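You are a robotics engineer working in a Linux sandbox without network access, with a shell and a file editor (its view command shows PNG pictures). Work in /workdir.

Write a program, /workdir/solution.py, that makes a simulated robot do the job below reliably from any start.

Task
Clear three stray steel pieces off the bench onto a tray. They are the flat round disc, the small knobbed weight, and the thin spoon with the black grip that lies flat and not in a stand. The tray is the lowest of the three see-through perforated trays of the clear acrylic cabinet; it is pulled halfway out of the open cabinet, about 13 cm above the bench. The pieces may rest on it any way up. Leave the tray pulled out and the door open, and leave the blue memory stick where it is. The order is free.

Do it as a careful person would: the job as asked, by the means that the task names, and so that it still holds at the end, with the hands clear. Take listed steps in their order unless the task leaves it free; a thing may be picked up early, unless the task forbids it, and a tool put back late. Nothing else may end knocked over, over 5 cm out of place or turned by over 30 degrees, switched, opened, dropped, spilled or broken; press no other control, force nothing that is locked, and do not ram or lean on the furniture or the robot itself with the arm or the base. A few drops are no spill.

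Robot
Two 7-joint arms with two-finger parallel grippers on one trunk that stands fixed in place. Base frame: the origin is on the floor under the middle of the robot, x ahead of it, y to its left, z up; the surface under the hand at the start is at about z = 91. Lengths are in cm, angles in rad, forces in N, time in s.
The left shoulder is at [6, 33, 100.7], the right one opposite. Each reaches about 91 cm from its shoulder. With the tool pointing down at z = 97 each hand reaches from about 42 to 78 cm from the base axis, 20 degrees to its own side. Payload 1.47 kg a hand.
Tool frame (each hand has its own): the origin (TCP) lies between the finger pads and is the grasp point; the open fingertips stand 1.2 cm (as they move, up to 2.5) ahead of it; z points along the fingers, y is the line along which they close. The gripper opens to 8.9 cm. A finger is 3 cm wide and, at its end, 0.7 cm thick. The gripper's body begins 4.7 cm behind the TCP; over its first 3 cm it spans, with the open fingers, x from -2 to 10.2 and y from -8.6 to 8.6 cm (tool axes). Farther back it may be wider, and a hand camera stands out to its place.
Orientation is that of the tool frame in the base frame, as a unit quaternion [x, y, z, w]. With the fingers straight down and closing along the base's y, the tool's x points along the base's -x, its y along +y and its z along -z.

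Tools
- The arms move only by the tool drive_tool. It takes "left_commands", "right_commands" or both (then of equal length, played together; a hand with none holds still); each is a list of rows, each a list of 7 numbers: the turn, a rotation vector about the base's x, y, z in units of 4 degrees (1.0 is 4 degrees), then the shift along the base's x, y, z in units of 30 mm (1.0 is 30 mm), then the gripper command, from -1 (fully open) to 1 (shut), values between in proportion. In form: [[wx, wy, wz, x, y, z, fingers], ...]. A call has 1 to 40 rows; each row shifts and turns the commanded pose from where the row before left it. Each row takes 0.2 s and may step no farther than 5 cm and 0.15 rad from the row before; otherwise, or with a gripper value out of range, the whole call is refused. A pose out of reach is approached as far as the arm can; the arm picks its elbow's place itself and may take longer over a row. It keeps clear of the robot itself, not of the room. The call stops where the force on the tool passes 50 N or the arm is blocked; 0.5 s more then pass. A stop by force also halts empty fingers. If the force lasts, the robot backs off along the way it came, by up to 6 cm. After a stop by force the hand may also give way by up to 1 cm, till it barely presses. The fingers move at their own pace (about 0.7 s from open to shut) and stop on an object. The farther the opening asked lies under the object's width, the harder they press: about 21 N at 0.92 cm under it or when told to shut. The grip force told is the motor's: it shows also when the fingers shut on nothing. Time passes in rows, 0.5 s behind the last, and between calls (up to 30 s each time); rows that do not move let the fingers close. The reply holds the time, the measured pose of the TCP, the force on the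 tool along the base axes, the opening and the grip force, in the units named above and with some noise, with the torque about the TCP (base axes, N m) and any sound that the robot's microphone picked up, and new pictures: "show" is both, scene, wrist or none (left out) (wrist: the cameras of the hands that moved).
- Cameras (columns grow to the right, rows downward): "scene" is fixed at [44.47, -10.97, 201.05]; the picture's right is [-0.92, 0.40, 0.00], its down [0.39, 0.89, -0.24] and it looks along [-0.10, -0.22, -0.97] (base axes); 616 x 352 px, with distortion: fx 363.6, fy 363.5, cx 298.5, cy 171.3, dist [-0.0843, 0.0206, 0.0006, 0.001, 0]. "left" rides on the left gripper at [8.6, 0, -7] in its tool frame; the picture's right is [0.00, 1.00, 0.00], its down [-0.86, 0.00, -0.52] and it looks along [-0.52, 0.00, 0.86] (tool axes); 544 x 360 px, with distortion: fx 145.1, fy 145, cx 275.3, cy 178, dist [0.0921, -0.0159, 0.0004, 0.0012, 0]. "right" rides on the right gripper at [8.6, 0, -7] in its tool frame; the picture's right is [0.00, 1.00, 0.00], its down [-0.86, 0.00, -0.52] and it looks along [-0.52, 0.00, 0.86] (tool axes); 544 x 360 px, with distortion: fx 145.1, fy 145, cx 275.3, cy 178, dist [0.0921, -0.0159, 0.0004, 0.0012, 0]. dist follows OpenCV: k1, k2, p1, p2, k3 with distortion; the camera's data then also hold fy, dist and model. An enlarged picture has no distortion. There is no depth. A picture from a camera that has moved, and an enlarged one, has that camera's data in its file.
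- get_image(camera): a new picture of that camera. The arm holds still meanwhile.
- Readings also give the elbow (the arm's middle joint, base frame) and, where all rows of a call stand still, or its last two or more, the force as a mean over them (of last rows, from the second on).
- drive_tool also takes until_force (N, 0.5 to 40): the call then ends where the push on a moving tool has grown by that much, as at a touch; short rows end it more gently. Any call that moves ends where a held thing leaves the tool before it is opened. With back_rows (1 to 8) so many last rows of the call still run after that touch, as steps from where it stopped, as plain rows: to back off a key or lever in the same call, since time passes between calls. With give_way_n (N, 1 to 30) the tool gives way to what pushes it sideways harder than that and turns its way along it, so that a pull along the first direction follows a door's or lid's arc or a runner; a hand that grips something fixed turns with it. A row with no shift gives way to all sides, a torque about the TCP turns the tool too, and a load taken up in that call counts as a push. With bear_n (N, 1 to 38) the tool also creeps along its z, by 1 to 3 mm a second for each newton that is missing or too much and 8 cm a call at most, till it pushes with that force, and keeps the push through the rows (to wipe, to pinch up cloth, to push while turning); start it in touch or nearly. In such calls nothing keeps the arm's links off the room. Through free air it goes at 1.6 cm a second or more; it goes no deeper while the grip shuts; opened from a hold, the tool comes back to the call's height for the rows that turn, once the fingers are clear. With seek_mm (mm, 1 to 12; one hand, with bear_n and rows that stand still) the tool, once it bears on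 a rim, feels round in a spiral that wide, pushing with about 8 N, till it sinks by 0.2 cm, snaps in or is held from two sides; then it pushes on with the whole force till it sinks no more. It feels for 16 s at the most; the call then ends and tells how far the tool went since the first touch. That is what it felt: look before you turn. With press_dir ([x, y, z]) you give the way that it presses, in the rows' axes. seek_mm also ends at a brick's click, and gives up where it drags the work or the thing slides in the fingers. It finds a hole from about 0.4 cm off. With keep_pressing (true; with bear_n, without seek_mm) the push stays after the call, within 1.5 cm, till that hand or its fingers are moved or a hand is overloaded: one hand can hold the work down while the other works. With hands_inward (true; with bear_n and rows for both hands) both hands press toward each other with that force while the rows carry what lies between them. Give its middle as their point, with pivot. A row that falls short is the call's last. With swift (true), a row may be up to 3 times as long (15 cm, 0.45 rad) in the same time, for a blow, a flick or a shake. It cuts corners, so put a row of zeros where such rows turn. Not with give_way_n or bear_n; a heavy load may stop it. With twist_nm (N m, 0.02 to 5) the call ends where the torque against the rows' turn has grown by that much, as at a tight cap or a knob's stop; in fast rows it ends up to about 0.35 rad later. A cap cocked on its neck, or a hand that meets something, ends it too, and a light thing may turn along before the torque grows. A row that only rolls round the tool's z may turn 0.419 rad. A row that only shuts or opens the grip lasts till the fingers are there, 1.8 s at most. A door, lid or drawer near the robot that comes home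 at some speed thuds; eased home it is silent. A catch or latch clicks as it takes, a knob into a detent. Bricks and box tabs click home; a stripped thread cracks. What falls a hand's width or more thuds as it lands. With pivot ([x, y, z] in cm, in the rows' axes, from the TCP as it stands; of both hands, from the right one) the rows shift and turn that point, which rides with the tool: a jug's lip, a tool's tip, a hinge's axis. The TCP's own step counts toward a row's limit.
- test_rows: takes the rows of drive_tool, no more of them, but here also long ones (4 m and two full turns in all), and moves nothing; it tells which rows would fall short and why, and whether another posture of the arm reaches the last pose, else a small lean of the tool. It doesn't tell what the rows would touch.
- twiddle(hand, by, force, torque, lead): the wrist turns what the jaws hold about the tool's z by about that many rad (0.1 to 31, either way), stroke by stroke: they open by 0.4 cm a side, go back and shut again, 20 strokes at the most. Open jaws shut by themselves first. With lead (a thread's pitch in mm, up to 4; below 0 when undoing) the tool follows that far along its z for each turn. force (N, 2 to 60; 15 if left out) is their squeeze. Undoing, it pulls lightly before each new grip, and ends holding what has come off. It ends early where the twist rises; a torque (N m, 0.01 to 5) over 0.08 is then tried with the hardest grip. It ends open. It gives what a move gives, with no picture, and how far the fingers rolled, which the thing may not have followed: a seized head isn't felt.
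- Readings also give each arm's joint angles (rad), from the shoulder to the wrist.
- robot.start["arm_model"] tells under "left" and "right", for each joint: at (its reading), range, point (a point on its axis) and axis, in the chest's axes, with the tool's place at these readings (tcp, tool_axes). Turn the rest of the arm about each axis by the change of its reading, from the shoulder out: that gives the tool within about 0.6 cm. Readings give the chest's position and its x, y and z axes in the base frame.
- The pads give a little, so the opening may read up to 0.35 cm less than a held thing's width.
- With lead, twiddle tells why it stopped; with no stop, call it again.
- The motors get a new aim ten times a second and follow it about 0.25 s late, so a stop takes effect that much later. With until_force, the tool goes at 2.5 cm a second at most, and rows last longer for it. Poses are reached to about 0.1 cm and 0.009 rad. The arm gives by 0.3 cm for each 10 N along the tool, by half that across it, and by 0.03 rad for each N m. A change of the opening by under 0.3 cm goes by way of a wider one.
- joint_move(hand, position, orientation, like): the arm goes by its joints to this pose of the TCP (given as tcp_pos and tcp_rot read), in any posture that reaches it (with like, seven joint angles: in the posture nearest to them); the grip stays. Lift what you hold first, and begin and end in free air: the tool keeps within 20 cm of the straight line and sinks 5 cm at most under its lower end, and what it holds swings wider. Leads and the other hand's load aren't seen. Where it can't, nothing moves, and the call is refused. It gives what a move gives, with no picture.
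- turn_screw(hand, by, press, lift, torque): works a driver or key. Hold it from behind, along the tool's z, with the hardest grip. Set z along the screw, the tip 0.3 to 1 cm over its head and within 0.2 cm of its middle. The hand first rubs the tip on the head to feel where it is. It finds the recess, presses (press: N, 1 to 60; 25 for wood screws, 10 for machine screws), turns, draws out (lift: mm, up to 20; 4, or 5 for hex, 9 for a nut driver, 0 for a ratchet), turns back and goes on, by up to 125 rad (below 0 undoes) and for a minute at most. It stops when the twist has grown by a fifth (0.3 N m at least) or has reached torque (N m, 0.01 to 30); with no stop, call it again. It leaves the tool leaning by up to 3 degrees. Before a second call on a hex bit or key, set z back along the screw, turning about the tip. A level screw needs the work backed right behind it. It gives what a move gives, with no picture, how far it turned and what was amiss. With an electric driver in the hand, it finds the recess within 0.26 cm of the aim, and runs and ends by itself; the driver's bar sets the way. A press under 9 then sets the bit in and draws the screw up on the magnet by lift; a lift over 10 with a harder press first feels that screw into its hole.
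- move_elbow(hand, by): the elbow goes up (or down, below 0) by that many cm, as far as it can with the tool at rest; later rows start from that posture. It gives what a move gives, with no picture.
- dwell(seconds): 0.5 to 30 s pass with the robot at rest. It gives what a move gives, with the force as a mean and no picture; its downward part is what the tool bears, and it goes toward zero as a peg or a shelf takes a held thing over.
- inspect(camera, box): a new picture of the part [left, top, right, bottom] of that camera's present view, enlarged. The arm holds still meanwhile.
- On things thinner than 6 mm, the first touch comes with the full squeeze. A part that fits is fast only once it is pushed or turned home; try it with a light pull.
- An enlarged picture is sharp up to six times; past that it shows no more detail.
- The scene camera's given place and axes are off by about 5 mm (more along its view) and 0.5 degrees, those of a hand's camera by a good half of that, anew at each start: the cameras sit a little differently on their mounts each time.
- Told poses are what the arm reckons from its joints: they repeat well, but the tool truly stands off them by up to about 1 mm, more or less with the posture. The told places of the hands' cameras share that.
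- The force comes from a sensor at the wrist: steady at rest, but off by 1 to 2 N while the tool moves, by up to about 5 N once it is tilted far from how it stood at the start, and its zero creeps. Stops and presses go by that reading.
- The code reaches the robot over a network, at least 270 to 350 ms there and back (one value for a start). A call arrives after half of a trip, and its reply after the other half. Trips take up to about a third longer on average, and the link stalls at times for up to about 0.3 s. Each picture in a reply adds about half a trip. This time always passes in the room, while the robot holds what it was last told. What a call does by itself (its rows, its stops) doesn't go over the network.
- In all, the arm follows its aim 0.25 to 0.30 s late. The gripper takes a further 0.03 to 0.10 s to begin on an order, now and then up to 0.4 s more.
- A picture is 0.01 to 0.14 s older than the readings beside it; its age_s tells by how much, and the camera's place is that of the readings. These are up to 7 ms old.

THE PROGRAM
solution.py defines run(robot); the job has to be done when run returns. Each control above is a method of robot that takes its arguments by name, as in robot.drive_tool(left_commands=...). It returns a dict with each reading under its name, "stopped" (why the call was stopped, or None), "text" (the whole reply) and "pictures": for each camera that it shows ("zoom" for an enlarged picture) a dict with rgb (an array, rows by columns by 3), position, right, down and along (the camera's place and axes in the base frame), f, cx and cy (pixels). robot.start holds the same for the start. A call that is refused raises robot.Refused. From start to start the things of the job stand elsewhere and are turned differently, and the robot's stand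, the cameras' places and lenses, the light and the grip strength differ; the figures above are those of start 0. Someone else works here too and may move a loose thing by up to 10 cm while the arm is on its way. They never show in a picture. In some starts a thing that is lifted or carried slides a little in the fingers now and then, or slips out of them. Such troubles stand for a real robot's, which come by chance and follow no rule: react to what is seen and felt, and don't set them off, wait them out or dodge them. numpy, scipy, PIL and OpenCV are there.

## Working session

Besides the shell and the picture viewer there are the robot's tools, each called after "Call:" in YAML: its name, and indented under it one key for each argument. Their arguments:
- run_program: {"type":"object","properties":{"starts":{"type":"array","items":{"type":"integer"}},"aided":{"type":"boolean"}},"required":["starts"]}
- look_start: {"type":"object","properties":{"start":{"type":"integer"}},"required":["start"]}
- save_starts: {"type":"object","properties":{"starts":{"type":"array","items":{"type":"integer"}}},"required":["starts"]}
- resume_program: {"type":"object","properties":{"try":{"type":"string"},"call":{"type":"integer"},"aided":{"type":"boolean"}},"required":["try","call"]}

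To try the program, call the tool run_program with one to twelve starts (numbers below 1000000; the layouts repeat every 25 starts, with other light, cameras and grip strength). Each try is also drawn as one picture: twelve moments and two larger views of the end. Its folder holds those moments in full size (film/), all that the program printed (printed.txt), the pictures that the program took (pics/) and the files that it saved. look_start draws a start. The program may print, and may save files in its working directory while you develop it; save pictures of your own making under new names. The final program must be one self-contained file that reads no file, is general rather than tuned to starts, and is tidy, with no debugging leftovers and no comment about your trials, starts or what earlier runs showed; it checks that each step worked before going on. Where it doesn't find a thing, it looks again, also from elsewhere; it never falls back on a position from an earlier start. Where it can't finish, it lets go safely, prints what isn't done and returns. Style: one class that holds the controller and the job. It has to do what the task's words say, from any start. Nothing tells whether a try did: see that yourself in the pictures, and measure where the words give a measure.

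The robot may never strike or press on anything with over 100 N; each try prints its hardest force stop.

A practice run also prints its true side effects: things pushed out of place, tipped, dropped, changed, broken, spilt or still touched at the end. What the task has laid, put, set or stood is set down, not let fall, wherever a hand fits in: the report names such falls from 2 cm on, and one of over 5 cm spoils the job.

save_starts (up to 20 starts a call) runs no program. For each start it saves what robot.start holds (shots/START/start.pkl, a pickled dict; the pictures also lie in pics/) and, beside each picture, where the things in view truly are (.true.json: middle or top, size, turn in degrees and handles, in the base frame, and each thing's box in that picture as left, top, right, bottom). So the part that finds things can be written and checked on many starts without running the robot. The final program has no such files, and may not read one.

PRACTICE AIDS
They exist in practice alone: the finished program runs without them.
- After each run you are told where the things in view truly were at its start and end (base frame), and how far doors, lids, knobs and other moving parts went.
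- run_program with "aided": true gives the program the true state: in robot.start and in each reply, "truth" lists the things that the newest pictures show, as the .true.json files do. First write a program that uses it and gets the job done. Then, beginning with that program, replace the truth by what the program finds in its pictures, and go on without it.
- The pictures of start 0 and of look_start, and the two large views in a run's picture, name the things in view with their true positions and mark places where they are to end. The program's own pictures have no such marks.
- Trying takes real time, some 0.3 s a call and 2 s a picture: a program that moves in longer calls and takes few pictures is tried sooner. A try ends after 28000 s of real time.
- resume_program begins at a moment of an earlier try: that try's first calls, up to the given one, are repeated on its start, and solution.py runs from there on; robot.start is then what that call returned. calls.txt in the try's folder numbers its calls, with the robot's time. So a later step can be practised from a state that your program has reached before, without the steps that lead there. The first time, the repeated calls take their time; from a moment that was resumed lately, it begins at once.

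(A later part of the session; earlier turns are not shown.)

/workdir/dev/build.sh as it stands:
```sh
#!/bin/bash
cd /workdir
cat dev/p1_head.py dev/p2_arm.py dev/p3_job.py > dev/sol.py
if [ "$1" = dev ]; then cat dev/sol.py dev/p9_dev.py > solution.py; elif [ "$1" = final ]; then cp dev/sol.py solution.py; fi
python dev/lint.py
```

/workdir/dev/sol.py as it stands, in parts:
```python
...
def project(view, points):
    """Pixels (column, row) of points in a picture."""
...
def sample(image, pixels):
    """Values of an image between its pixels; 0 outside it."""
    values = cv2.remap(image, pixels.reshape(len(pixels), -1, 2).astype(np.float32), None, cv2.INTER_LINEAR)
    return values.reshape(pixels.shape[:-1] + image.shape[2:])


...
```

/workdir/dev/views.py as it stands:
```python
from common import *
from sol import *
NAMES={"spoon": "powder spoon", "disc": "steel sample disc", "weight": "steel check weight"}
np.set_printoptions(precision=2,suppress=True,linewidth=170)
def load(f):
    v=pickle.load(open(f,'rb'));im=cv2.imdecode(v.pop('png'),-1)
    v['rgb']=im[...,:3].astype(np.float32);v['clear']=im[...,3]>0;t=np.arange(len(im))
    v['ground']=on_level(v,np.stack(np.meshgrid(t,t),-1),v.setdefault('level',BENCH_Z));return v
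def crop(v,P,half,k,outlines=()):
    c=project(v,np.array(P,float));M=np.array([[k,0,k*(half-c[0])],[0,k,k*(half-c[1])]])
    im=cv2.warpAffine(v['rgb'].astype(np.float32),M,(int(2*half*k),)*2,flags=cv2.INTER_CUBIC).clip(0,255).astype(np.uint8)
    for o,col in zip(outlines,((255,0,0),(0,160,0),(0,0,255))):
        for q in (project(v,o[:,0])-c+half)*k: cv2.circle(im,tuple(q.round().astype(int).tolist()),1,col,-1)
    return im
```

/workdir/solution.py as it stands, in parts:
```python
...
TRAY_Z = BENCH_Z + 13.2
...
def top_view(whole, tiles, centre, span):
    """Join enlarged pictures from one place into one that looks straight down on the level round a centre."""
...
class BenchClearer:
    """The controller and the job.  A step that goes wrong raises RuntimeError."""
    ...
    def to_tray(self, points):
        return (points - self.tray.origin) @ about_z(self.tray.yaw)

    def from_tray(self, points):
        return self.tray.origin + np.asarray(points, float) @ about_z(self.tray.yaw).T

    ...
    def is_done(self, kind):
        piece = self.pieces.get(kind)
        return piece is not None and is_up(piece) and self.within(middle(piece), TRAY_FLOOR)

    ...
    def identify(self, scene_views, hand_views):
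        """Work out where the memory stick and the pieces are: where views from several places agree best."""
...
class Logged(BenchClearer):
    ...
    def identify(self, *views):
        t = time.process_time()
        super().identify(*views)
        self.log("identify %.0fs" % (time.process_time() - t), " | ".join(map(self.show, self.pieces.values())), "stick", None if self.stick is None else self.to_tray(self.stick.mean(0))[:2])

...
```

```bash
cd /workdir; grep "^identify\|^end" runs/033_start419/log.txt | cut -c1-230 | head
```

```text
identify 9s spoon flat [-11.8  -1.8  91. ] y94 s0.53 err[ 0.3 -0.2  0. ] | disc flat [-1.2  5.2 91. ] y3 s0.70 err[ 0.2 -0.1  0. ] | weight upright [  5.4  -4.8 104.2] y3 s0.80 err[ 0.1 -0.1 -0. ] stick [ 0.62 30.74]
identify 12s spoon flat [ 12.2   2.6 104.2] y156 s0.79 err[ 0.1 -0.   0. ] | disc flat [  5.4   0.2 104.2] y3 s0.86 err[ 0.  -0.1  0. ] | weight upright [  5.4  -4.8 104.2] y3 s0.70 err[ 0.1 -0.1 -0. ] stick [ 0.66 30.7 ]
end real 207 cpu 54 sim 383
```

```bash
cd /workdir; cat > dev/trace.py <<'EOF'
import json,glob,numpy as np,cv2,sys
sys.path.insert(0,'/workdir/dev')
from sol import project,sample
run,lo,hi=sys.argv[1],int(sys.argv[2]),int(sys.argv[3]);P=np.array(eval(sys.argv[4]))
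t=np.linspace(16,-16,320);G=P+np.stack([*np.meshgrid(t,t,indexing='ij'),np.zeros((320,320))],-1);tiles=[]
for f in sorted(glob.glob(f'runs/{run}/pics/*.json'),key=lambda f:int(f.split('/')[-1].split('_')[0])):
    n=int(f.split('/')[-1].split('_')[0])
    if not lo<=n<=hi or 'zoom' in f: continue
    d={k:np.array(v) for k,v in json.load(open(f)).items()}
    im=sample(cv2.imread(f[:-4]+'png'),project(d,G)).copy();cv2.putText(im,f.split('/')[-1][:-5],(3,14),0,.5,(0,0,255));tiles.append(im)
tiles=tiles[:8]+[0*tiles[0]]*(8-len(tiles))
cv2.imwrite('/tmp/a.png',np.vstack([np.hstack(tiles[i:i+4]) for i in (0,4)]))
EOF
python dev/trace.py 030_start419 90 175 80,-2,105.6
```

```text
(no output)
```

View /tmp/a.png

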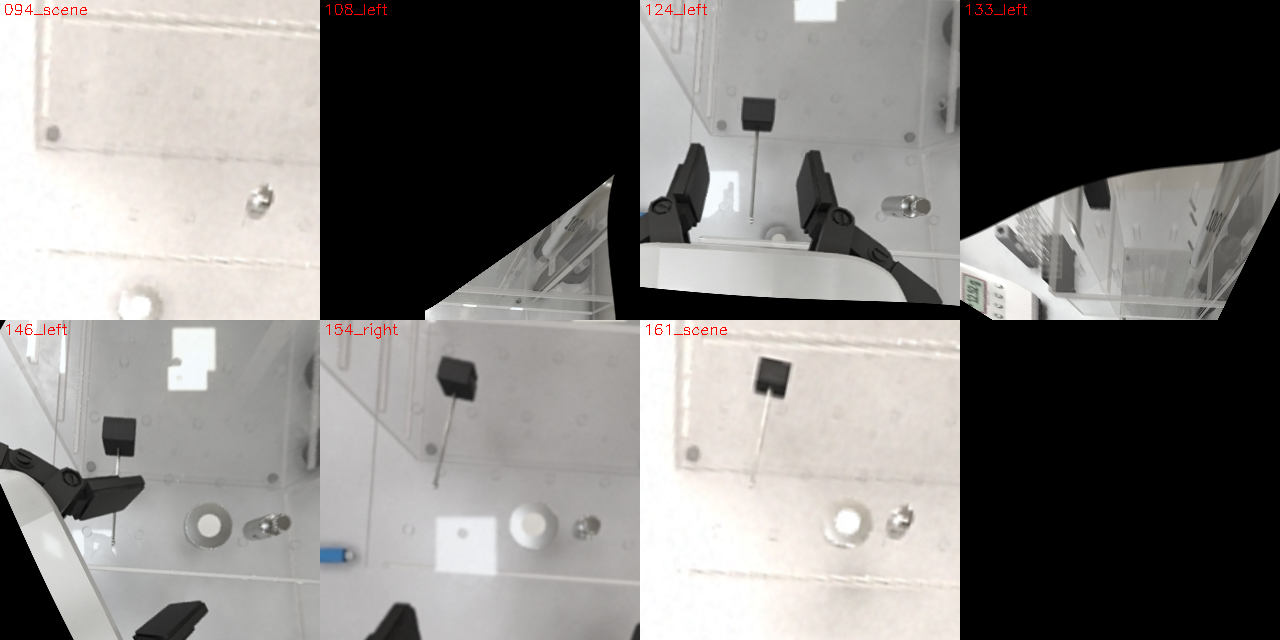

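```bash
cd /workdir; grep -n "pick\|~ powder" runs/033_start419/log.txt | cut -c1-150; tail -32 runs/033_start419/log.txt | cut -c1-150 | grep -v "identify\|refined"
```

```text
21:pick spoon left w3.2/6.0 cost 1.8 h-86>0 t55 [57.98 -7.06 93.97] [ 83.71   2.38 107.17]
26:      ~ powder spoon [58.0, -3.0, 92.4] -> [58.5, 4.2, 98.2] 90 80.0
28:      ~ powder spoon [58.5, 4.2, 98.2] -> [61.1, 4.5, 98.2] 90 161.0
30:      ~ powder spoon [61.1, 4.5, 98.2] -> [79.8, 2.7, 107.8] 78 176.0
32:      ~ powder spoon [79.8, 2.7, 107.8] -> [79.6, 2.7, 105.2] 85 176.0
36:      ~ powder spoon [79.6, 2.7, 105.3] -> [79.7, 2.7, 105.6] 90 -173.0
44:      ~ powder spoon [79.7, 2.7, 105.6] -> [77.2, -5.1, 105.6] 90 -5.0
47:pick disc left w5.0/7.8 cost 2.7 h4>-60 t55 [68.16 -1.77 93.51] [ 75.07  -6.24 106.71]
58:      ~ powder spoon [77.2, -5.1, 105.6] -> [77.1, -5.0, 105.2] 85 176.0
61:      ~ powder spoon [77.1, -5.0, 105.2] -> [77.2, -4.5, 105.3] 85 170.0
64:      ~ powder spoon [77.2, -4.5, 105.3] -> [78.0, -3.1, 105.6] 90 152.0
    #60 t315.1 drive l 3  [68.17 -1.76 93.56  0.    0.96] F [-0.4, 1.2, 2.3] w 4.96   
    #61 t320.2 drive l 21 8 [60.79 -1.83 99.4   0.    0.96] F [-0.2, 0.8, -1.5] w 4.96   
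      ~ steel sample disc [69.2, -1.8, 91.4] -> [61.8, -1.8, 97.2] 0 68.0
    #62 t321.9 drive l 4  [63.65 -2.63 99.31 -0.22  0.96] F [0.1, 0.9, -1.3] w 4.96   
      ~ steel sample disc [61.8, -1.8, 97.2] -> [64.6, -2.8, 97.1] 0 56.0
    #63 t325.8 drive l 15  [ 75.11  -6.28 109.76  -1.12   0.96] F [0.1, 0.6, -0.8] w 4.96   
      ~ steel sample disc [64.6, -2.8, 97.1] -> [75.6, -7.2, 107.6] 0 4.0
    #64 t329.2 drive l 22 2.5 [ 75.06  -6.29 107.89  -1.12   0.96] F [-0.2, 0.4, 0.6] w 4.96  stopped in row 13 (left hand): the force on the tool cha
      ~ powder spoon [77.2, -5.1, 105.6] -> [77.1, -5.0, 105.2] 85 176.0
      ~ steel sample disc [75.6, -7.2, 107.6] -> [75.5, -7.2, 105.7] 0 4.0
    #65 t331.5 drive l 12 5 [ 75.05  -6.26 107.04  -1.12   0.97] F [0.1, 1.0, 0.7] w 4.91  stopped in row 7 (left hand): the force on the tool changed
      ~ powder spoon [77.1, -5.0, 105.2] -> [77.2, -4.5, 105.3] 85 170.0
      ~ steel sample disc [75.5, -7.2, 105.7] -> [75.5, -7.2, 104.8] 6 4.0
    #66 t333.4 drive l 2  [ 75.08  -6.24 107.08  -1.12   0.96] F [-0.2, 0.4, 0.3] w 7.77   
      ~ powder spoon [77.2, -4.5, 105.3] -> [78.0, -3.1, 105.6] 90 152.0
    #67 t338.5 drive l 21 8 [ 71.79   0.42 113.04  -1.12   0.96] F [0.2, 0.4, 0.3] w 7.77   
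  view 7 left 1
close disc flat [  5.3   0.4 104.2] y3 s0.42 err[-0. -0.  0.]
    #70 t341.6 joint l 0  [ 60.46  36.56 113.5   -0.98   0.11] F [0.2, 0.7, -0.8] w 7.77 dq0.01  
    #71 t344.3 joint l 0  [ 22.37  49.21 126.74  -0.52  -0.  ] F [-0.3, 0.5, -0.5] w 7.77 dq0.00  
    #72 t345.8 joint r 0  [ 25.95 -21.42 126.73   1.82  -0.  ] F [-0.1, -0.3, -0.4] w 8.88 dq0.00  
    #73 t347.6 joint r 0  [ 40.79 -16.12 127.55   1.15   0.06] F [-0.2, -0.5, -0.3] w 8.88 dq0.02  
    #74 t349.3 joint r 0  [ 55.12 -10.93 125.74   0.5    0.31] F [0.0, -0.3, -0.2] w 8.88 dq0.06  
    #75 t351.9 joint r 0  [ 67.78  -6.02 121.37  -0.07   0.55] F [0.0, -0.5, -0.3] w 8.88 dq0.02  
  view 8 right 2
    #81 t357.3 joint r 0  [ 48.12 -13.47 127.09  -0.44   0.25] F [-0.1, -0.3, 0.2] w 8.88 dq0.00  
    #82 t359.0 joint r 0  [ 25.89 -21.45 126.75  -0.78   0.  ] F [0.0, -0.4, -0.3] w 8.88 dq0.07  
  view 9 scene 3
    #93 t383.1 joint r 0  [ 28.32 -26.96 126.7   -1.04   0.  ] F [-0.2, -0.2, -0.2] w 8.88 dq0.02  
end real 207 cpu 54 sim 383
```

Call:
resume_program:
  try: "030_start419"
  call: 136
  aided: true

```text
start 419: the program ran to its end; ended at 333 s after 36 calls; force stops 0; side effects: none; picture: runs/034_start419/film.png
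truly, at the start (base frame, cm): powder spoon middle [58.0, -3.0, 92.4], turned 91.0 degrees; lower acrylic shelf top [87.2, -8.4, 104.2], turned -94.0 degrees; steel sample disc middle [50.2, 5.1, 91.4], turned 84.0 degrees; steel check weight middle [71.0, 31.2, 93.0], turned -114.0 degrees; acrylic cabinet door middle [65.5, -28.9, 116.3], turned to 100.0 degrees (shut 0.0, open 100.0)
truly, at the end (base frame, cm): powder spoon middle [79.7, 2.6, 105.6], turned -173.0 degrees; lower acrylic shelf top [87.2, -8.4, 104.2], turned -94.0 degrees; steel sample disc middle [75.8, -7.6, 104.6], turned -10.0 degrees; steel check weight middle [82.8, -14.9, 106.2], turned -98.0 degrees; acrylic cabinet door middle [65.5, -28.9, 116.3], turned to 100.0 degrees (shut 0.0, open 100.0)
truly, parts that move: acrylic cabinet door turns from 0 (shut) to 100 (open) degrees: 100 at the start, 100 to 100 on the way, 100 at the end; lower acrylic tray slides from 0 (shut) to 170 (open) mm: 170 at the start, 170 to 170 on the way, 170 at the end; middle acrylic tray slides from 0 (shut) to 170 (open) mm: 0 at the start, 0 to 0 on the way, 0 at the end; top acrylic tray slides from 0 (shut) to 170 (open) mm: 0 at the start, 0 to 0 on the way, 0 at the end; balance front door slides from 0 (shut) to 160 (open) mm: 0 at the start, 0 to 0 on the way, 0 at the end; balance power key slides from 0 (shut) to 2 (open) mm: -0 at the start, -0 to -0 on the way, -0 at the end; weighing pan slides from 0 (shut) to 3 (open) mm: 0 at the start, 0 to 0 on the way, 0 at the end; balance calibrate key slides from 0 (shut) to 2 (open) mm: -0 at the start, -0 to -0 on the way, -0 at the end
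All three pieces are on the tray.
```

```bash
cd /workdir; grep "^identify\|^end" runs/034_start419/log.txt | cut -c1-200 | head -5; dev/build.sh final; cp solution.py dev/solution_final_e.py; diff dev/solution_final_d.py solution.py
```

```text
identify 11s spoon flat [ 13.8  10.6 104.2] y-179 s0.72 err[-0.  0.  0.] | disc flat [  5.7   0.2 104.2] y3 s0.78 err[0. 0. 0.] | weight upright [ 13.2  -6.7 104.2] y3 s0.68 err[ 0.1 -0.  -0. ] stick 
end real 60 cpu 27 sim 328
long lines 0
52c52
< TRAY_SEARCH_AREA = ((-1, -19), (19, 19))
---
> TRAY_SEARCH_AREA = ((-1, -19), (22, 19))
```

```bash
cd /workdir; export OMP_NUM_THREADS=1 OPENBLAS_NUM_THREADS=1; cat > dev/e5.py <<'EOF'
from views import *
import glob,json,sol
def pic(f):
    d={k:np.array(v) for k,v in json.load(open(f)).items()};d['rgb']=cv2.imread(f[:-4]+'png')[...,::-1].copy();return d
fs=sorted(glob.glob('/workdir/runs/030_start419/pics/*.json'),key=lambda f:int(f.split('/')[-1].split('_')[0]))
B=BenchClearer.__new__(BenchClearer);B.tray=Record(origin=np.array([70.3,-7.2,0]),yaw=np.radians(-4));B.pieces={};B.stick=None;B.mistakes=[]
def views(name,n):
    i=[k for k,f in enumerate(fs) if f.endswith('/'+name+'.json')][0]
    return [top_view(pic(fs[i]),[pic(f) for f in fs[i+1:i+1+n]],B.from_tray((4,0,TRAY_Z)),28)]
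for depth in (19,22):
    sol.TRAY_SEARCH_AREA=((-1,-19),(depth,19));B.identify(views('161_scene',9),views('154_right',4))
    print(depth,{k:(B.to_tray(p.origin).round(1).tolist(),round(p.evidence,2),bool(B.is_done(k))) for k,p in B.pieces.items()})
EOF
python dev/e5.py; cmp solution.py dev/solution_final_e.py && echo final
```

```text
19 {'disc': ([5.3, 0.1, 104.2], 0.81, True), 'weight': ([5.2, -5.1, 104.2], np.float32(0.7), True)}
22 {'spoon': ([19.3, 8.7, 104.2], 0.72, True), 'disc': ([5.3, 0.1, 104.2], 0.81, True), 'weight': ([5.2, -5.1, 104.2], np.float32(0.7), True)}
final
```

Call:
run_program:
  starts: [500,501,503,505,506,509,510,514,515,518,519,522]

```text
start 500: the program ran to its end; ended at 292 s after 135 calls; force stops 0; side effects: none; picture: runs/035_start500/film.png
truly, at the start (base frame, cm): powder spoon middle [35.4, -39.6, 92.4], turned 46.0 degrees; lower acrylic shelf top [52.2, -64.1, 104.2], turned -139.0 degrees; steel sample disc middle [53.2, -13.2, 91.4], turned 144.0 degrees; steel check weight middle [47.3, -45.9, 93.0], turned -137.0 degrees; acrylic cabinet door middle [22.3, -63.2, 116.3], turned to 100.0 degrees (shut 0.0, open 100.0)
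truly, at the end (base frame, cm): powder spoon middle [57.5, -50.6, 105.6], turned -73.0 degrees; lower acrylic shelf top [52.2, -64.1, 104.2], turned -139.0 degrees; steel sample disc middle [48.1, -54.9, 104.6], turned 94.0 degrees; steel check weight middle [43.9, -61.5, 106.2], turned -156.0 degrees; acrylic cabinet door middle [22.3, -63.2, 116.3], turned to 100.0 degrees (shut 0.0, open 100.0); lower acrylic tray middle [51.7, -63.5, 103.9], slid to 17.0 (shut 0.0, open 17.0)
truly, parts that move: acrylic cabinet door turns from 0 (shut) to 100 (open) degrees: 100 at the start, 100 to 100 on the way, 100 at the end; lower acrylic tray slides from 0 (shut) to 170 (open) mm: 170 at the start, 170 to 170 on the way, 170 at the end; top acrylic tray slides from 0 (shut) to 170 (open) mm: 0 at the start, 0 to 0 on the way, 0 at the end; middle acrylic tray slides from 0 (shut) to 170 (open) mm: 0 at the start, 0 to 0 on the way, 0 at the end; balance power key slides from 0 (shut) to 2 (open) mm: -0 at the start, -0 to -0 on the way, -0 at the end; balance tare key slides from 0 (shut) to 2 (open) mm: -0 at the start, -0 to -0 on the way, -0 at the end; green water tap turns from 0 (shut) to 180 (open) degrees: 0 at the start, 0 to 0 on the way, 0 at the end
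Looking again: the fingers missed the spoon
All three pieces are on the tray.

start 501: the program ran to its end; ended at 362 s after 170 calls; force stops 0; side effects: none; picture: runs/035_start501/film.png
truly, at the start (base frame, cm): powder spoon middle [58.0, 2.0, 92.4], turned 91.0 degrees; lower acrylic shelf top [87.2, -3.4, 104.2], turned -94.0 degrees; steel sample disc middle [49.9, 16.6, 91.4], turned 96.0 degrees; steel check weight middle [68.4, 0.9, 93.0], turned -132.0 degrees; acrylic cabinet door middle [65.5, -23.9, 116.3], turned to 100.0 degrees (shut 0.0, open 100.0)
truly, at the end (base frame, cm): powder spoon middle [79.7, 7.3, 105.6], turned -173.0 degrees; lower acrylic shelf top [87.2, -3.4, 104.2], turned -94.0 degrees; steel sample disc middle [76.0, -3.0, 104.6], turned -176.0 degrees; steel check weight middle [77.3, -7.4, 106.2], turned -121.0 degrees; acrylic cabinet door middle [65.5, -23.9, 116.3], turned to 100.0 degrees (shut 0.0, open 100.0)
truly, parts that move: acrylic cabinet door turns from 0 (shut) to 100 (open) degrees: 100 at the start, 100 to 100 on the way, 100 at the end; lower acrylic tray slides from 0 (shut) to 170 (open) mm: 170 at the start, 170 to 170 on the way, 170 at the end; middle acrylic tray slides from 0 (shut) to 170 (open) mm: 0 at the start, 0 to 0 on the way, 0 at the end; top acrylic tray slides from 0 (shut) to 170 (open) mm: 0 at the start, 0 to 0 on the way, 0 at the end; balance power key slides from 0 (shut) to 2 (open) mm: -0 at the start, -0 to -0 on the way, -0 at the end; balance tare key slides from 0 (shut) to 2 (open) mm: -0 at the start, -0 to -0 on the way, -0 at the end
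Looking again: stopped in row 14 (left hand): the held thing left the tool; the commanded pose is now the measured one
Looking again: the fingers missed the disc
Looking again: the hand's camera doesn't make out the disc on the tray
All three pieces are on the tray.

start 503: the program ran to its end; ended at 225 s after 105 calls; force stops 0; side effects: none; picture: runs/035_start503/film.png
truly, at the start (base frame, cm): powder spoon middle [35.4, -46.7, 92.4], turned 46.0 degrees; lower acrylic shelf top [52.2, -71.2, 104.2], turned -139.0 degrees; steel sample disc middle [73.3, -23.9, 91.4], turned -179.0 degrees; steel check weight middle [62.2, -47.1, 93.0], turned 1.0 degrees; acrylic cabinet door middle [22.3, -70.3, 116.3], turned to 100.0 degrees (shut 0.0, open 100.0)
truly, at the end (base frame, cm): powder spoon middle [57.6, -57.3, 105.6], turned -51.0 degrees; lower acrylic shelf top [52.2, -71.2, 104.2], turned -139.0 degrees; steel sample disc middle [49.9, -60.1, 104.6], turned 148.0 degrees; steel check weight middle [41.1, -65.1, 106.2], turned 25.0 degrees; acrylic cabinet door middle [22.3, -70.3, 116.3], turned to 100.0 degrees (shut 0.0, open 100.0)
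truly, parts that move: acrylic cabinet door turns from 0 (shut) to 100 (open) degrees: 100 at the start, 100 to 100 on the way, 100 at the end; lower acrylic tray slides from 0 (shut) to 170 (open) mm: 170 at the start, 170 to 170 on the way, 170 at the end; top acrylic tray slides from 0 (shut) to 170 (open) mm: 0 at the start, 0 to 0 on the way, 0 at the end; middle acrylic tray slides from 0 (shut) to 170 (open) mm: 0 at the start, 0 to 0 on the way, 0 at the end; balance power key slides from 0 (shut) to 2 (open) mm: -0 at the start, -0 to -0 on the way, -0 at the end; balance tare key slides from 0 (shut) to 2 (open) mm: -0 at the start, -0 to -0 on the way, -0 at the end; balance calibrate key slides from 0 (shut) to 2 (open) mm: -0 at the start, -0 to -0 on the way, -0 at the end; balance print key slides from 0 (shut) to 2 (open) mm: -0 at the start, -0 to -0 on the way, -0 at the end
All three pieces are on the tray.

start 505: the program ran to its end; ended at 203 s after 104 calls; force stops 0; side effects: none; picture: runs/035_start505/film.png
truly, at the start (base frame, cm): powder spoon middle [58.0, 2.0, 92.4], turned 91.0 degrees; lower acrylic shelf top [87.2, -3.4, 104.2], turned -94.0 degrees; steel sample disc middle [64.7, 36.1, 91.4], turned -148.0 degrees; steel check weight middle [53.2, 25.8, 93.0], turned 111.0 degrees; acrylic cabinet door middle [65.5, -23.9, 116.3], turned to 100.0 degrees (shut 0.0, open 100.0)
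truly, at the end (base frame, cm): powder spoon middle [79.9, 7.5, 105.6], turned -173.0 degrees; lower acrylic shelf top [87.2, -3.4, 104.2], turned -94.0 degrees; steel sample disc middle [78.1, -0.1, 104.6], turned 148.0 degrees; steel check weight middle [77.0, -7.3, 106.2], turned 78.0 degrees; acrylic cabinet door middle [65.5, -23.9, 116.3], turned to 100.0 degrees (shut 0.0, open 100.0)
truly, parts that move: acrylic cabinet door turns from 0 (shut) to 100 (open) degrees: 100 at the start, 100 to 100 on the way, 100 at the end; lower acrylic tray slides from 0 (shut) to 170 (open) mm: 170 at the start, 170 to 170 on the way, 170 at the end; middle acrylic tray slides from 0 (shut) to 170 (open) mm: 0 at the start, 0 to 0 on the way, 0 at the end; top acrylic tray slides from 0 (shut) to 170 (open) mm: 0 at the start, 0 to 0 on the way, 0 at the end; green water tap turns from 0 (shut) to 180 (open) degrees: 0 at the start, 0 to 0 on the way, 0 at the end; balance power key slides from 0 (shut) to 2 (open) mm: -0 at the start, -0 to -0 on the way, -0 at the end
All three pieces are on the tray.

start 506: the program ran to its end; ended at 252 s after 120 calls; force stops 0; side effects: none; picture: runs/035_start506/film.png
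truly, at the start (base frame, cm): powder spoon middle [58.0, -3.0, 92.4], turned 91.0 degrees; lower acrylic shelf top [87.2, -8.4, 104.2], turned -94.0 degrees; steel sample disc middle [69.6, 15.1, 91.4], turned -20.0 degrees; steel check weight middle [73.4, -2.3, 93.0], turned 173.0 degrees; acrylic cabinet door middle [65.5, -28.9, 116.3], turned to 100.0 degrees (shut 0.0, open 100.0)
truly, at the end (base frame, cm): powder spoon middle [79.9, 2.4, 105.6], turned -173.0 degrees; lower acrylic shelf top [87.2, -8.4, 104.2], turned -94.0 degrees; steel sample disc middle [77.9, -5.0, 104.6], turned -69.0 degrees; steel check weight middle [75.1, -12.3, 106.2], turned 169.0 degrees; acrylic cabinet door middle [65.5, -28.9, 116.3], turned to 100.0 degrees (shut 0.0, open 100.0)
truly, parts that move: acrylic cabinet door turns from 0 (shut) to 100 (open) degrees: 100 at the start, 100 to 100 on the way, 100 at the end; lower acrylic tray slides from 0 (shut) to 170 (open) mm: 170 at the start, 170 to 170 on the way, 170 at the end; middle acrylic tray slides from 0 (shut) to 170 (open) mm: 0 at the start, 0 to 0 on the way, 0 at the end; top acrylic tray slides from 0 (shut) to 170 (open) mm: 0 at the start, 0 to 0 on the way, 0 at the end; balance power key slides from 0 (shut) to 2 (open) mm: -0 at the start, -0 to -0 on the way, -0 at the end; balance tare key slides from 0 (shut) to 2 (open) mm: -0 at the start, -0 to -0 on the way, -0 at the end
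All three pieces are on the tray.

start 509: the program ran to its end; ended at 233 s after 115 calls; force stops 0; side effects: none; picture: runs/035_start509/film.png
truly, at the start (base frame, cm): powder spoon middle [38.0, -13.0, 92.4], turned 91.0 degrees; lower acrylic shelf top [67.2, -18.4, 104.2], turned -94.0 degrees; steel sample disc middle [53.0, 3.9, 91.4], turned 106.0 degrees; steel check weight middle [36.7, 14.1, 93.0], turned -149.0 degrees; acrylic cabinet door middle [45.5, -38.9, 116.3], turned to 100.0 degrees (shut 0.0, open 100.0); lower acrylic tray middle [66.4, -18.4, 103.9], slid to 17.0 (shut 0.0, open 17.0); blue memory stick middle [53.0, 12.8, 91.5], turned -90.0 degrees
truly, at the end (base frame, cm): powder spoon middle [60.0, -6.1, 105.6], turned 176.0 degrees; lower acrylic shelf top [67.2, -18.4, 104.2], turned -94.0 degrees; steel sample disc middle [57.8, -15.0, 104.6], turned 146.0 degrees; steel check weight middle [57.1, -22.1, 106.2], turned -108.0 degrees; acrylic cabinet door middle [45.5, -38.9, 116.3], turned to 100.0 degrees (shut 0.0, open 100.0)
truly, parts that move: acrylic cabinet door turns from 0 (shut) to 100 (open) degrees: 100 at the start, 100 to 100 on the way, 100 at the end; lower acrylic tray slides from 0 (shut) to 170 (open) mm: 170 at the start, 170 to 170 on the way, 170 at the end; top acrylic tray slides from 0 (shut) to 170 (open) mm: 0 at the start, 0 to 0 on the way, 0 at the end; middle acrylic tray slides from 0 (shut) to 170 (open) mm: 0 at the start, 0 to 0 on the way, 0 at the end; balance power key slides from 0 (shut) to 2 (open) mm: -0 at the start, -0 to -0 on the way, -0 at the end; balance tare key slides from 0 (shut) to 2 (open) mm: -0 at the start, -0 to -0 on the way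, -0 at the end; balance front door slides from 0 (shut) to 160 (open) mm: 0 at the start, 0 to 0 on the way, 0 at the end; balance calibrate key slides from 0 (shut) to 2 (open) mm: -0 at the start, -0 to -0 on the way, -0 at the end
All three pieces are on the tray.

start 510: the program ran to its end; ended at 251 s after 125 calls; force stops 0; side effects: none; picture: runs/035_start510/film.png
truly, at the start (base frame, cm): powder spoon middle [33.0, -18.0, 92.4], turned 91.0 degrees; lower acrylic shelf top [62.2, -23.4, 104.2], turned -94.0 degrees; steel sample disc middle [51.5, 0.0, 91.4], turned 112.0 degrees; steel check weight middle [22.8, 16.5, 93.0], turned -128.0 degrees; acrylic cabinet door middle [40.5, -43.9, 116.3], turned to 100.0 degrees (shut 0.0, open 100.0); blue memory stick middle [48.0, 7.8, 91.5], turned -90.0 degrees; lower acrylic tray middle [61.4, -23.4, 103.9], slid to 17.0 (shut 0.0, open 17.0); balance power key middle [57.7, 39.5, 95.9], slid to -0.0 (shut 0.0, open 0.2)
truly, at the end (base frame, cm): powder spoon middle [54.8, -12.4, 105.6], turned -173.0 degrees; lower acrylic shelf top [62.2, -23.4, 104.2], turned -94.0 degrees; steel sample disc middle [52.7, -19.7, 104.6], turned 108.0 degrees; steel check weight middle [52.3, -27.3, 106.2], turned -27.0 degrees; acrylic cabinet door middle [40.5, -43.9, 116.3], turned to 100.0 degrees (shut 0.0, open 100.0); balance front door middle [54.2, 57.0, 109.9], slid to 0.0 (shut 0.0, open 16.0); glass funnel middle [63.7, 57.8, 118.2], turned -90.0 degrees; black funnel holder middle [63.7, 57.8, 122.7], turned -90.0 degrees; lower acrylic tray middle [61.4, -23.4, 103.9], slid to 17.0 (shut 0.0, open 17.0); balance power key middle [57.7, 39.5, 95.9], slid to -0.0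 (shut 0.0, open 0.2)
truly, parts that move: acrylic cabinet door turns from 0 (shut) to 100 (open) degrees: 100 at the start, 100 to 100 on the way, 100 at the end; lower acrylic tray slides from 0 (shut) to 170 (open) mm: 170 at the start, 170 to 170 on the way, 170 at the end; balance power key slides from 0 (shut) to 2 (open) mm: -0 at the start, -0 to -0 on the way, -0 at the end; balance front door slides from 0 (shut) to 160 (open) mm: 0 at the start, 0 to 0 on the way, 0 at the end; balance tare key slides from 0 (shut) to 2 (open) mm: -0 at the start, -0 to -0 on the way, -0 at the end; balance calibrate key slides from 0 (shut) to 2 (open) mm: -0 at the start, -0 to -0 on the way, -0 at the end; balance print key slides from 0 (shut) to 2 (open) mm: -0 at the start, -0 to -0 on the way, -0 at the end; top acrylic tray slides from 0 (shut) to 170 (open) mm: 0 at the start, 0 to 0 on the way, 0 at the end
All three pieces are on the tray.

start 514: the program ran to its end; ended at 270 s after 124 calls; force stops 0; side effects: none; picture: runs/035_start514/film.png
truly, at the start (base frame, cm): powder spoon middle [43.0, -18.0, 92.4], turned 91.0 degrees; lower acrylic shelf top [72.2, -23.4, 104.2], turned -94.0 degrees; steel sample disc middle [67.7, 1.0, 91.4], turned 4.0 degrees; steel check weight middle [54.3, -19.9, 93.0], turned 92.0 degrees; acrylic cabinet door middle [50.5, -43.9, 116.3], turned to 100.0 degrees (shut 0.0, open 100.0); blue memory stick middle [58.0, 7.8, 91.5], turned -90.0 degrees
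truly, at the end (base frame, cm): powder spoon middle [64.7, -12.5, 105.6], turned -173.0 degrees; lower acrylic shelf top [72.2, -23.4, 104.2], turned -94.0 degrees; steel sample disc middle [62.8, -19.8, 104.6], turned 0.0 degrees; steel check weight middle [64.4, -27.1, 106.2], turned 88.0 degrees; balance front door middle [64.2, 57.0, 109.9], slid to 0.0 (shut 0.0, open 16.0)
truly, parts that move: acrylic cabinet door turns from 0 (shut) to 100 (open) degrees: 100 at the start, 100 to 100 on the way, 100 at the end; balance front door slides from 0 (shut) to 160 (open) mm: 0 at the start, 0 to 0 on the way, 0 at the end; balance power key slides from 0 (shut) to 2 (open) mm: -0 at the start, -0 to -0 on the way, -0 at the end; lower acrylic tray slides from 0 (shut) to 170 (open) mm: 170 at the start, 170 to 170 on the way, 170 at the end; top acrylic tray slides from 0 (shut) to 170 (open) mm: 0 at the start, 0 to 0 on the way, 0 at the end; middle acrylic tray slides from 0 (shut) to 170 (open) mm: 0 at the start, 0 to 0 on the way, 0 at the end; green water tap turns from 0 (shut) to 180 (open) degrees: 0 at the start, 0 to 0 on the way, 0 at the end; balance tare key slides from 0 (shut) to 2 (open) mm: -0 at the start, -0 to -0 on the way, -0 at the end
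All three pieces are on the tray.

start 515: the program ran to its end; ended at 208 s after 105 calls; force stops 0; side effects: none; picture: runs/035_start515/film.png
truly, at the start (base frame, cm): powder spoon middle [71.4, 3.5, 92.4], turned 136.0 degrees; lower acrylic shelf top [95.9, 20.4, 104.2], turned -49.0 degrees; steel sample disc middle [70.3, 41.9, 91.4], turned 44.0 degrees; steel check weight middle [73.1, 27.0, 93.0], turned -29.0 degrees
truly, at the end (base frame, cm): powder spoon middle [82.3, 24.0, 105.6], turned -139.0 degrees; lower acrylic shelf top [95.9, 20.4, 104.2], turned -49.0 degrees; steel sample disc middle [85.3, 18.3, 104.6], turned 25.0 degrees; steel check weight middle [88.6, 11.2, 106.2], turned -17.0 degrees; balance front door middle [33.4, 71.6, 109.9], slid to 0.0 (shut 0.0, open 16.0); glass funnel middle [39.5, 78.9, 118.2], turned -45.0 degrees; black funnel holder middle [39.5, 78.9, 122.7], turned -45.0 degrees; balance power key middle [48.2, 61.7, 95.9], slid to -0.0 (shut 0.0, open 0.2); glass vial middle [39.5, 78.9, 103.4], turned -45.0 degrees; balance tare key middle [51.1, 64.5, 95.9], slid to -0.0 (shut 0.0, open 0.2)
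truly, parts that move: balance front door slides from 0 (shut) to 160 (open) mm: 0 at the start, 0 to 0 on the way, 0 at the end; balance power key slides from 0 (shut) to 2 (open) mm: -0 at the start, -0 to -0 on the way, -0 at the end; balance tare key slides from 0 (shut) to 2 (open) mm: -0 at the start, -0 to -0 on the way, -0 at the end; acrylic cabinet door turns from 0 (shut) to 100 (open) degrees: 100 at the start, 100 to 100 on the way, 100 at the end; lower acrylic tray slides from 0 (shut) to 170 (open) mm: 170 at the start, 170 to 170 on the way, 170 at the end; middle acrylic tray slides from 0 (shut) to 170 (open) mm: 0 at the start, 0 to 0 on the way, 0 at the end; top acrylic tray slides from 0 (shut) to 170 (open) mm: 0 at the start, 0 to 0 on the way, 0 at the end; balance calibrate key slides from 0 (shut) to 2 (open) mm: -0 at the start, -0 to -0 on the way, -0 at the end
All three pieces are on the tray.

start 518: the program ran to its end; ended at 222 s after 111 calls; force stops 0; side effects: none; picture: runs/035_start518/film.png
truly, at the start (base frame, cm): powder spoon middle [38.0, -13.0, 92.4], turned 91.0 degrees; lower acrylic shelf top [67.2, -18.4, 104.2], turned -94.0 degrees; steel sample disc middle [29.0, 22.2, 91.4], turned -176.0 degrees; steel check weight middle [60.8, 3.4, 93.0], turned 83.0 degrees; acrylic cabinet door middle [45.5, -38.9, 116.3], turned to 100.0 degrees (shut 0.0, open 100.0); blue memory stick middle [53.0, 12.8, 91.5], turned -90.0 degrees
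truly, at the end (base frame, cm): powder spoon middle [59.9, -6.2, 105.6], turned 176.0 degrees; lower acrylic shelf top [67.2, -18.4, 104.2], turned -94.0 degrees; steel sample disc middle [57.9, -14.6, 104.6], turned -120.0 degrees; steel check weight middle [55.3, -22.2, 106.2], turned 93.0 degrees; acrylic cabinet door middle [45.5, -38.9, 116.3], turned to 100.0 degrees (shut 0.0, open 100.0); balance front door middle [59.2, 62.0, 109.9], slid to 0.0 (shut 0.0, open 16.0)
truly, parts that move: acrylic cabinet door turns from 0 (shut) to 100 (open) degrees: 100 at the start, 100 to 100 on the way, 100 at the end; lower acrylic tray slides from 0 (shut) to 170 (open) mm: 170 at the start, 170 to 170 on the way, 170 at the end; top acrylic tray slides from 0 (shut) to 170 (open) mm: 0 at the start, 0 to 0 on the way, 0 at the end; middle acrylic tray slides from 0 (shut) to 170 (open) mm: 0 at the start, 0 to 0 on the way, 0 at the end; balance power key slides from 0 (shut) to 2 (open) mm: -0 at the start, -0 to -0 on the way, -0 at the end; balance tare key slides from 0 (shut) to 2 (open) mm: -0 at the start, -0 to -0 on the way, -0 at the end; balance front door slides from 0 (shut) to 160 (open) mm: 0 at the start, 0 to 0 on the way, 0 at the end; balance calibrate key slides from 0 (shut) to 2 (open) mm: -0 at the start, -0 to -0 on the way, -0 at the end
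All three pieces are on the tray.

start 519: the program ran to its end; ended at 273 s after 136 calls; force stops 0; side effects: none; picture: runs/035_start519/film.png
truly, at the start (base frame, cm): powder spoon middle [58.0, -3.0, 92.4], turned 91.0 degrees; lower acrylic shelf top [87.2, -8.4, 104.2], turned -94.0 degrees; steel sample disc middle [50.2, 5.1, 91.4], turned 84.0 degrees; steel check weight middle [71.0, 31.2, 93.0], turned -114.0 degrees; acrylic cabinet door middle [65.5, -28.9, 116.3], turned to 100.0 degrees (shut 0.0, open 100.0)
truly, at the end (base frame, cm): powder spoon middle [81.4, 4.8, 105.6], turned 151.0 degrees; lower acrylic shelf top [87.2, -8.4, 104.2], turned -94.0 degrees; steel sample disc middle [78.0, -5.0, 104.6], turned 50.0 degrees; steel check weight middle [75.4, -12.2, 106.2], turned -102.0 degrees; acrylic cabinet door middle [65.5, -28.9, 116.3], turned to 100.0 degrees (shut 0.0, open 100.0)
truly, parts that move: acrylic cabinet door turns from 0 (shut) to 100 (open) degrees: 100 at the start, 100 to 100 on the way, 100 at the end; lower acrylic tray slides from 0 (shut) to 170 (open) mm: 170 at the start, 170 to 170 on the way, 170 at the end; top acrylic tray slides from 0 (shut) to 170 (open) mm: 0 at the start, 0 to 0 on the way, 0 at the end; middle acrylic tray slides from 0 (shut) to 170 (open) mm: 0 at the start, 0 to 0 on the way, 0 at the end; balance power key slides from 0 (shut) to 2 (open) mm: -0 at the start, -0 to -0 on the way, -0 at the end; balance tare key slides from 0 (shut) to 2 (open) mm: -0 at the start, -0 to -0 on the way, -0 at the end; balance calibrate key slides from 0 (shut) to 2 (open) mm: -0 at the start, -0 to -0 on the way, -0 at the end; balance print key slides from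 0 (shut) to 2 (open) mm: -0 at the start, -0 to -0 on the way, -0 at the end
Looking again: stopped in row 1 (left hand): the held thing left the tool; the commanded pose is now the measured one
All three pieces are on the tray.

start 522: the program ran to its end; ended at 420 s after 183 calls; force stops 0; side effects: none; picture: runs/035_start522/film.png
truly, at the start (base frame, cm): powder spoon middle [58.0, -3.0, 92.4], turned 91.0 degrees; lower acrylic shelf top [87.2, -8.4, 104.2], turned -94.0 degrees; steel sample disc middle [51.3, 20.7, 91.4], turned 28.0 degrees; steel check weight middle [66.9, -4.8, 93.0], turned -151.0 degrees; acrylic cabinet door middle [65.5, -28.9, 116.3], turned to 100.0 degrees (shut 0.0, open 100.0)
truly, at the end (base frame, cm): powder spoon middle [80.5, 2.7, 105.6], turned 6.0 degrees; lower acrylic shelf top [87.2, -8.4, 104.2], turned -94.0 degrees; steel sample disc middle [75.7, -7.1, 104.6], turned -50.0 degrees; steel check weight middle [75.3, -11.9, 106.2], turned -135.0 degrees; acrylic cabinet door middle [65.5, -28.9, 116.3], turned to 100.0 degrees (shut 0.0, open 100.0)
truly, parts that move: acrylic cabinet door turns from 0 (shut) to 100 (open) degrees: 100 at the start, 100 to 100 on the way, 100 at the end; lower acrylic tray slides from 0 (shut) to 170 (open) mm: 170 at the start, 170 to 170 on the way, 170 at the end; middle acrylic tray slides from 0 (shut) to 170 (open) mm: 0 at the start, 0 to 0 on the way, 0 at the end; top acrylic tray slides from 0 (shut) to 170 (open) mm: 0 at the start, 0 to 0 on the way, 0 at the end; balance power key slides from 0 (shut) to 2 (open) mm: -0 at the start, -0 to -0 on the way, -0 at the end; balance front door slides from 0 (shut) to 160 (open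) mm: 0 at the start, 0 to 0 on the way, 0 at the end; balance tare key slides from 0 (shut) to 2 (open) mm: -0 at the start, -0 to -0 on the way, -0 at the end
Looking again: the weight has slid in the fingers
Looking again: stopped in row 11 (left hand): the held thing left the tool; the commanded pose is now the measured one
All three pieces are on the tray.
```

```bash
cd /workdir; python - <<'EOF'
import glob,cv2,numpy as np
T=[]
def blue(im):
    b,g,r=im.astype(float).transpose(2,0,1);n,_,s,c=cv2.connectedComponentsWithStats(((b>1.35*r+10)&(b>1.05*g)).astype(np.uint8))
    return c[1:][(s[1:,4]>40)&(s[1:,4]<260)]
for d in sorted(glob.glob('runs/035_*')):
    fs=sorted(glob.glob(d+'/pics/*_scene.png'));a,z=cv2.imread(fs[0]),cv2.imread(fs[-1])
    A,Z=blue(a),blue(z)
    print(d[-3:],[round(float(np.linalg.norm(Z-p,axis=1).min()),1) for p in A] if len(Z) else None,end='; ')
    t=cv2.resize(z,(462,264),interpolation=cv2.INTER_AREA);cv2.putText(t,d[-3:],(3,16),0,.6,(0,0,255),2);T.append(t)
cv2.imwrite('/tmp/ends.png',np.vstack([np.hstack(T[i:i+3]) for i in (0,3,6,9)]))
EOF
cmp solution.py runs/035_start500/solution.py && echo same
```

```text
500 [0.0]; 501 [0.1]; 503 [0.1]; 505 [0.0]; 506 [0.1]; 509 [1.0]; 510 []; 514 [0.0]; 515 [0.1]; 518 [0.0]; 519 [0.1]; 522 [0.1]; same
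```

View /tmp/ends.png

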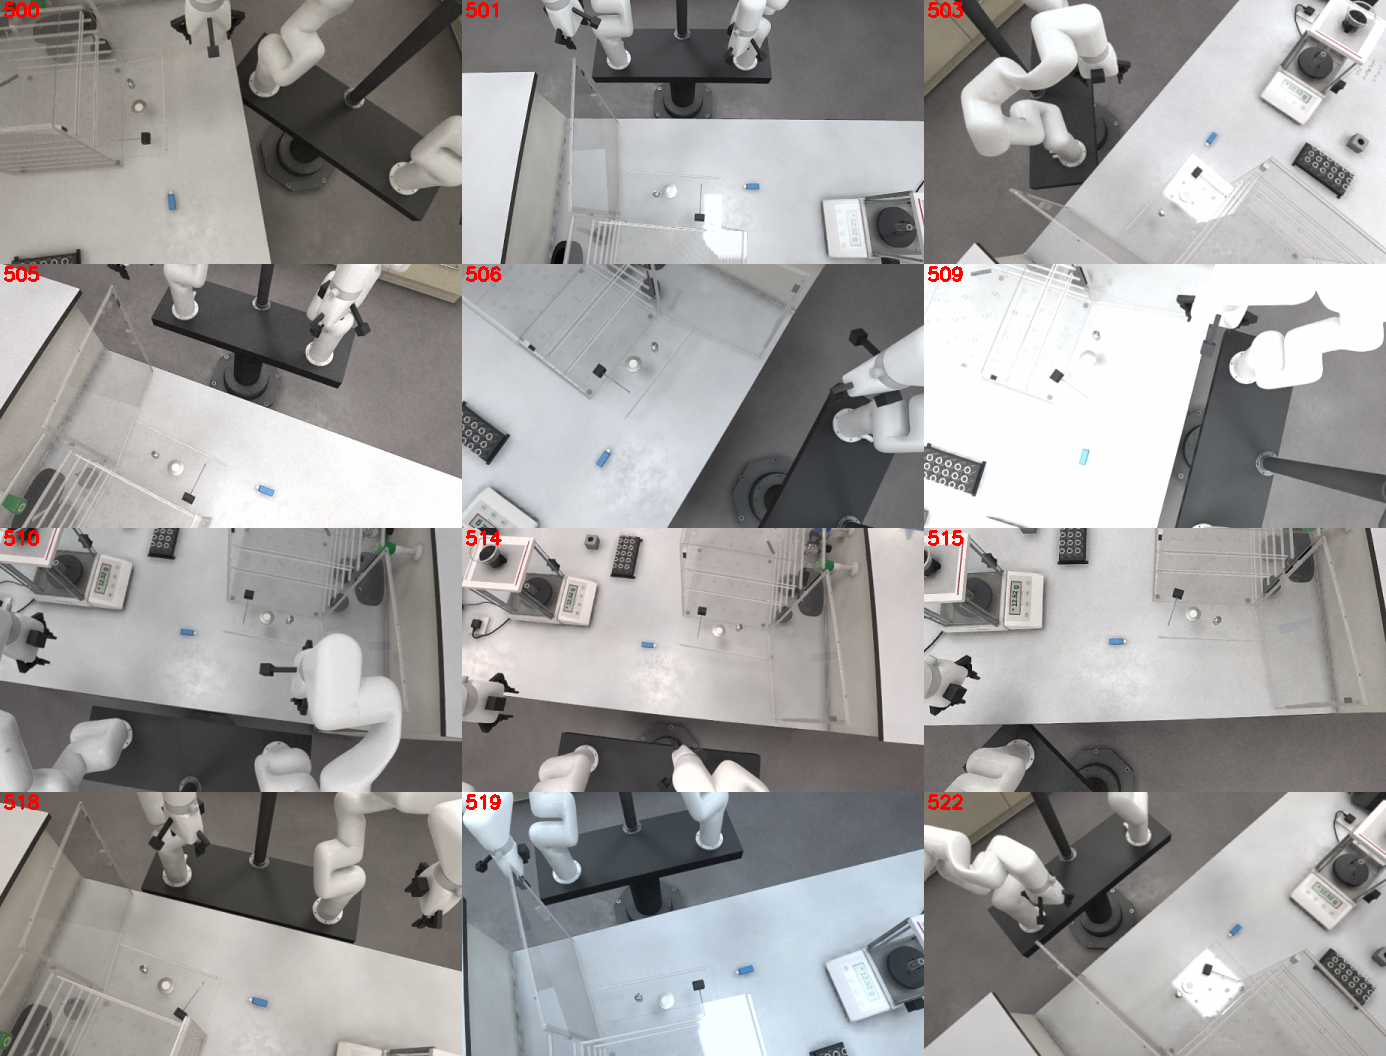

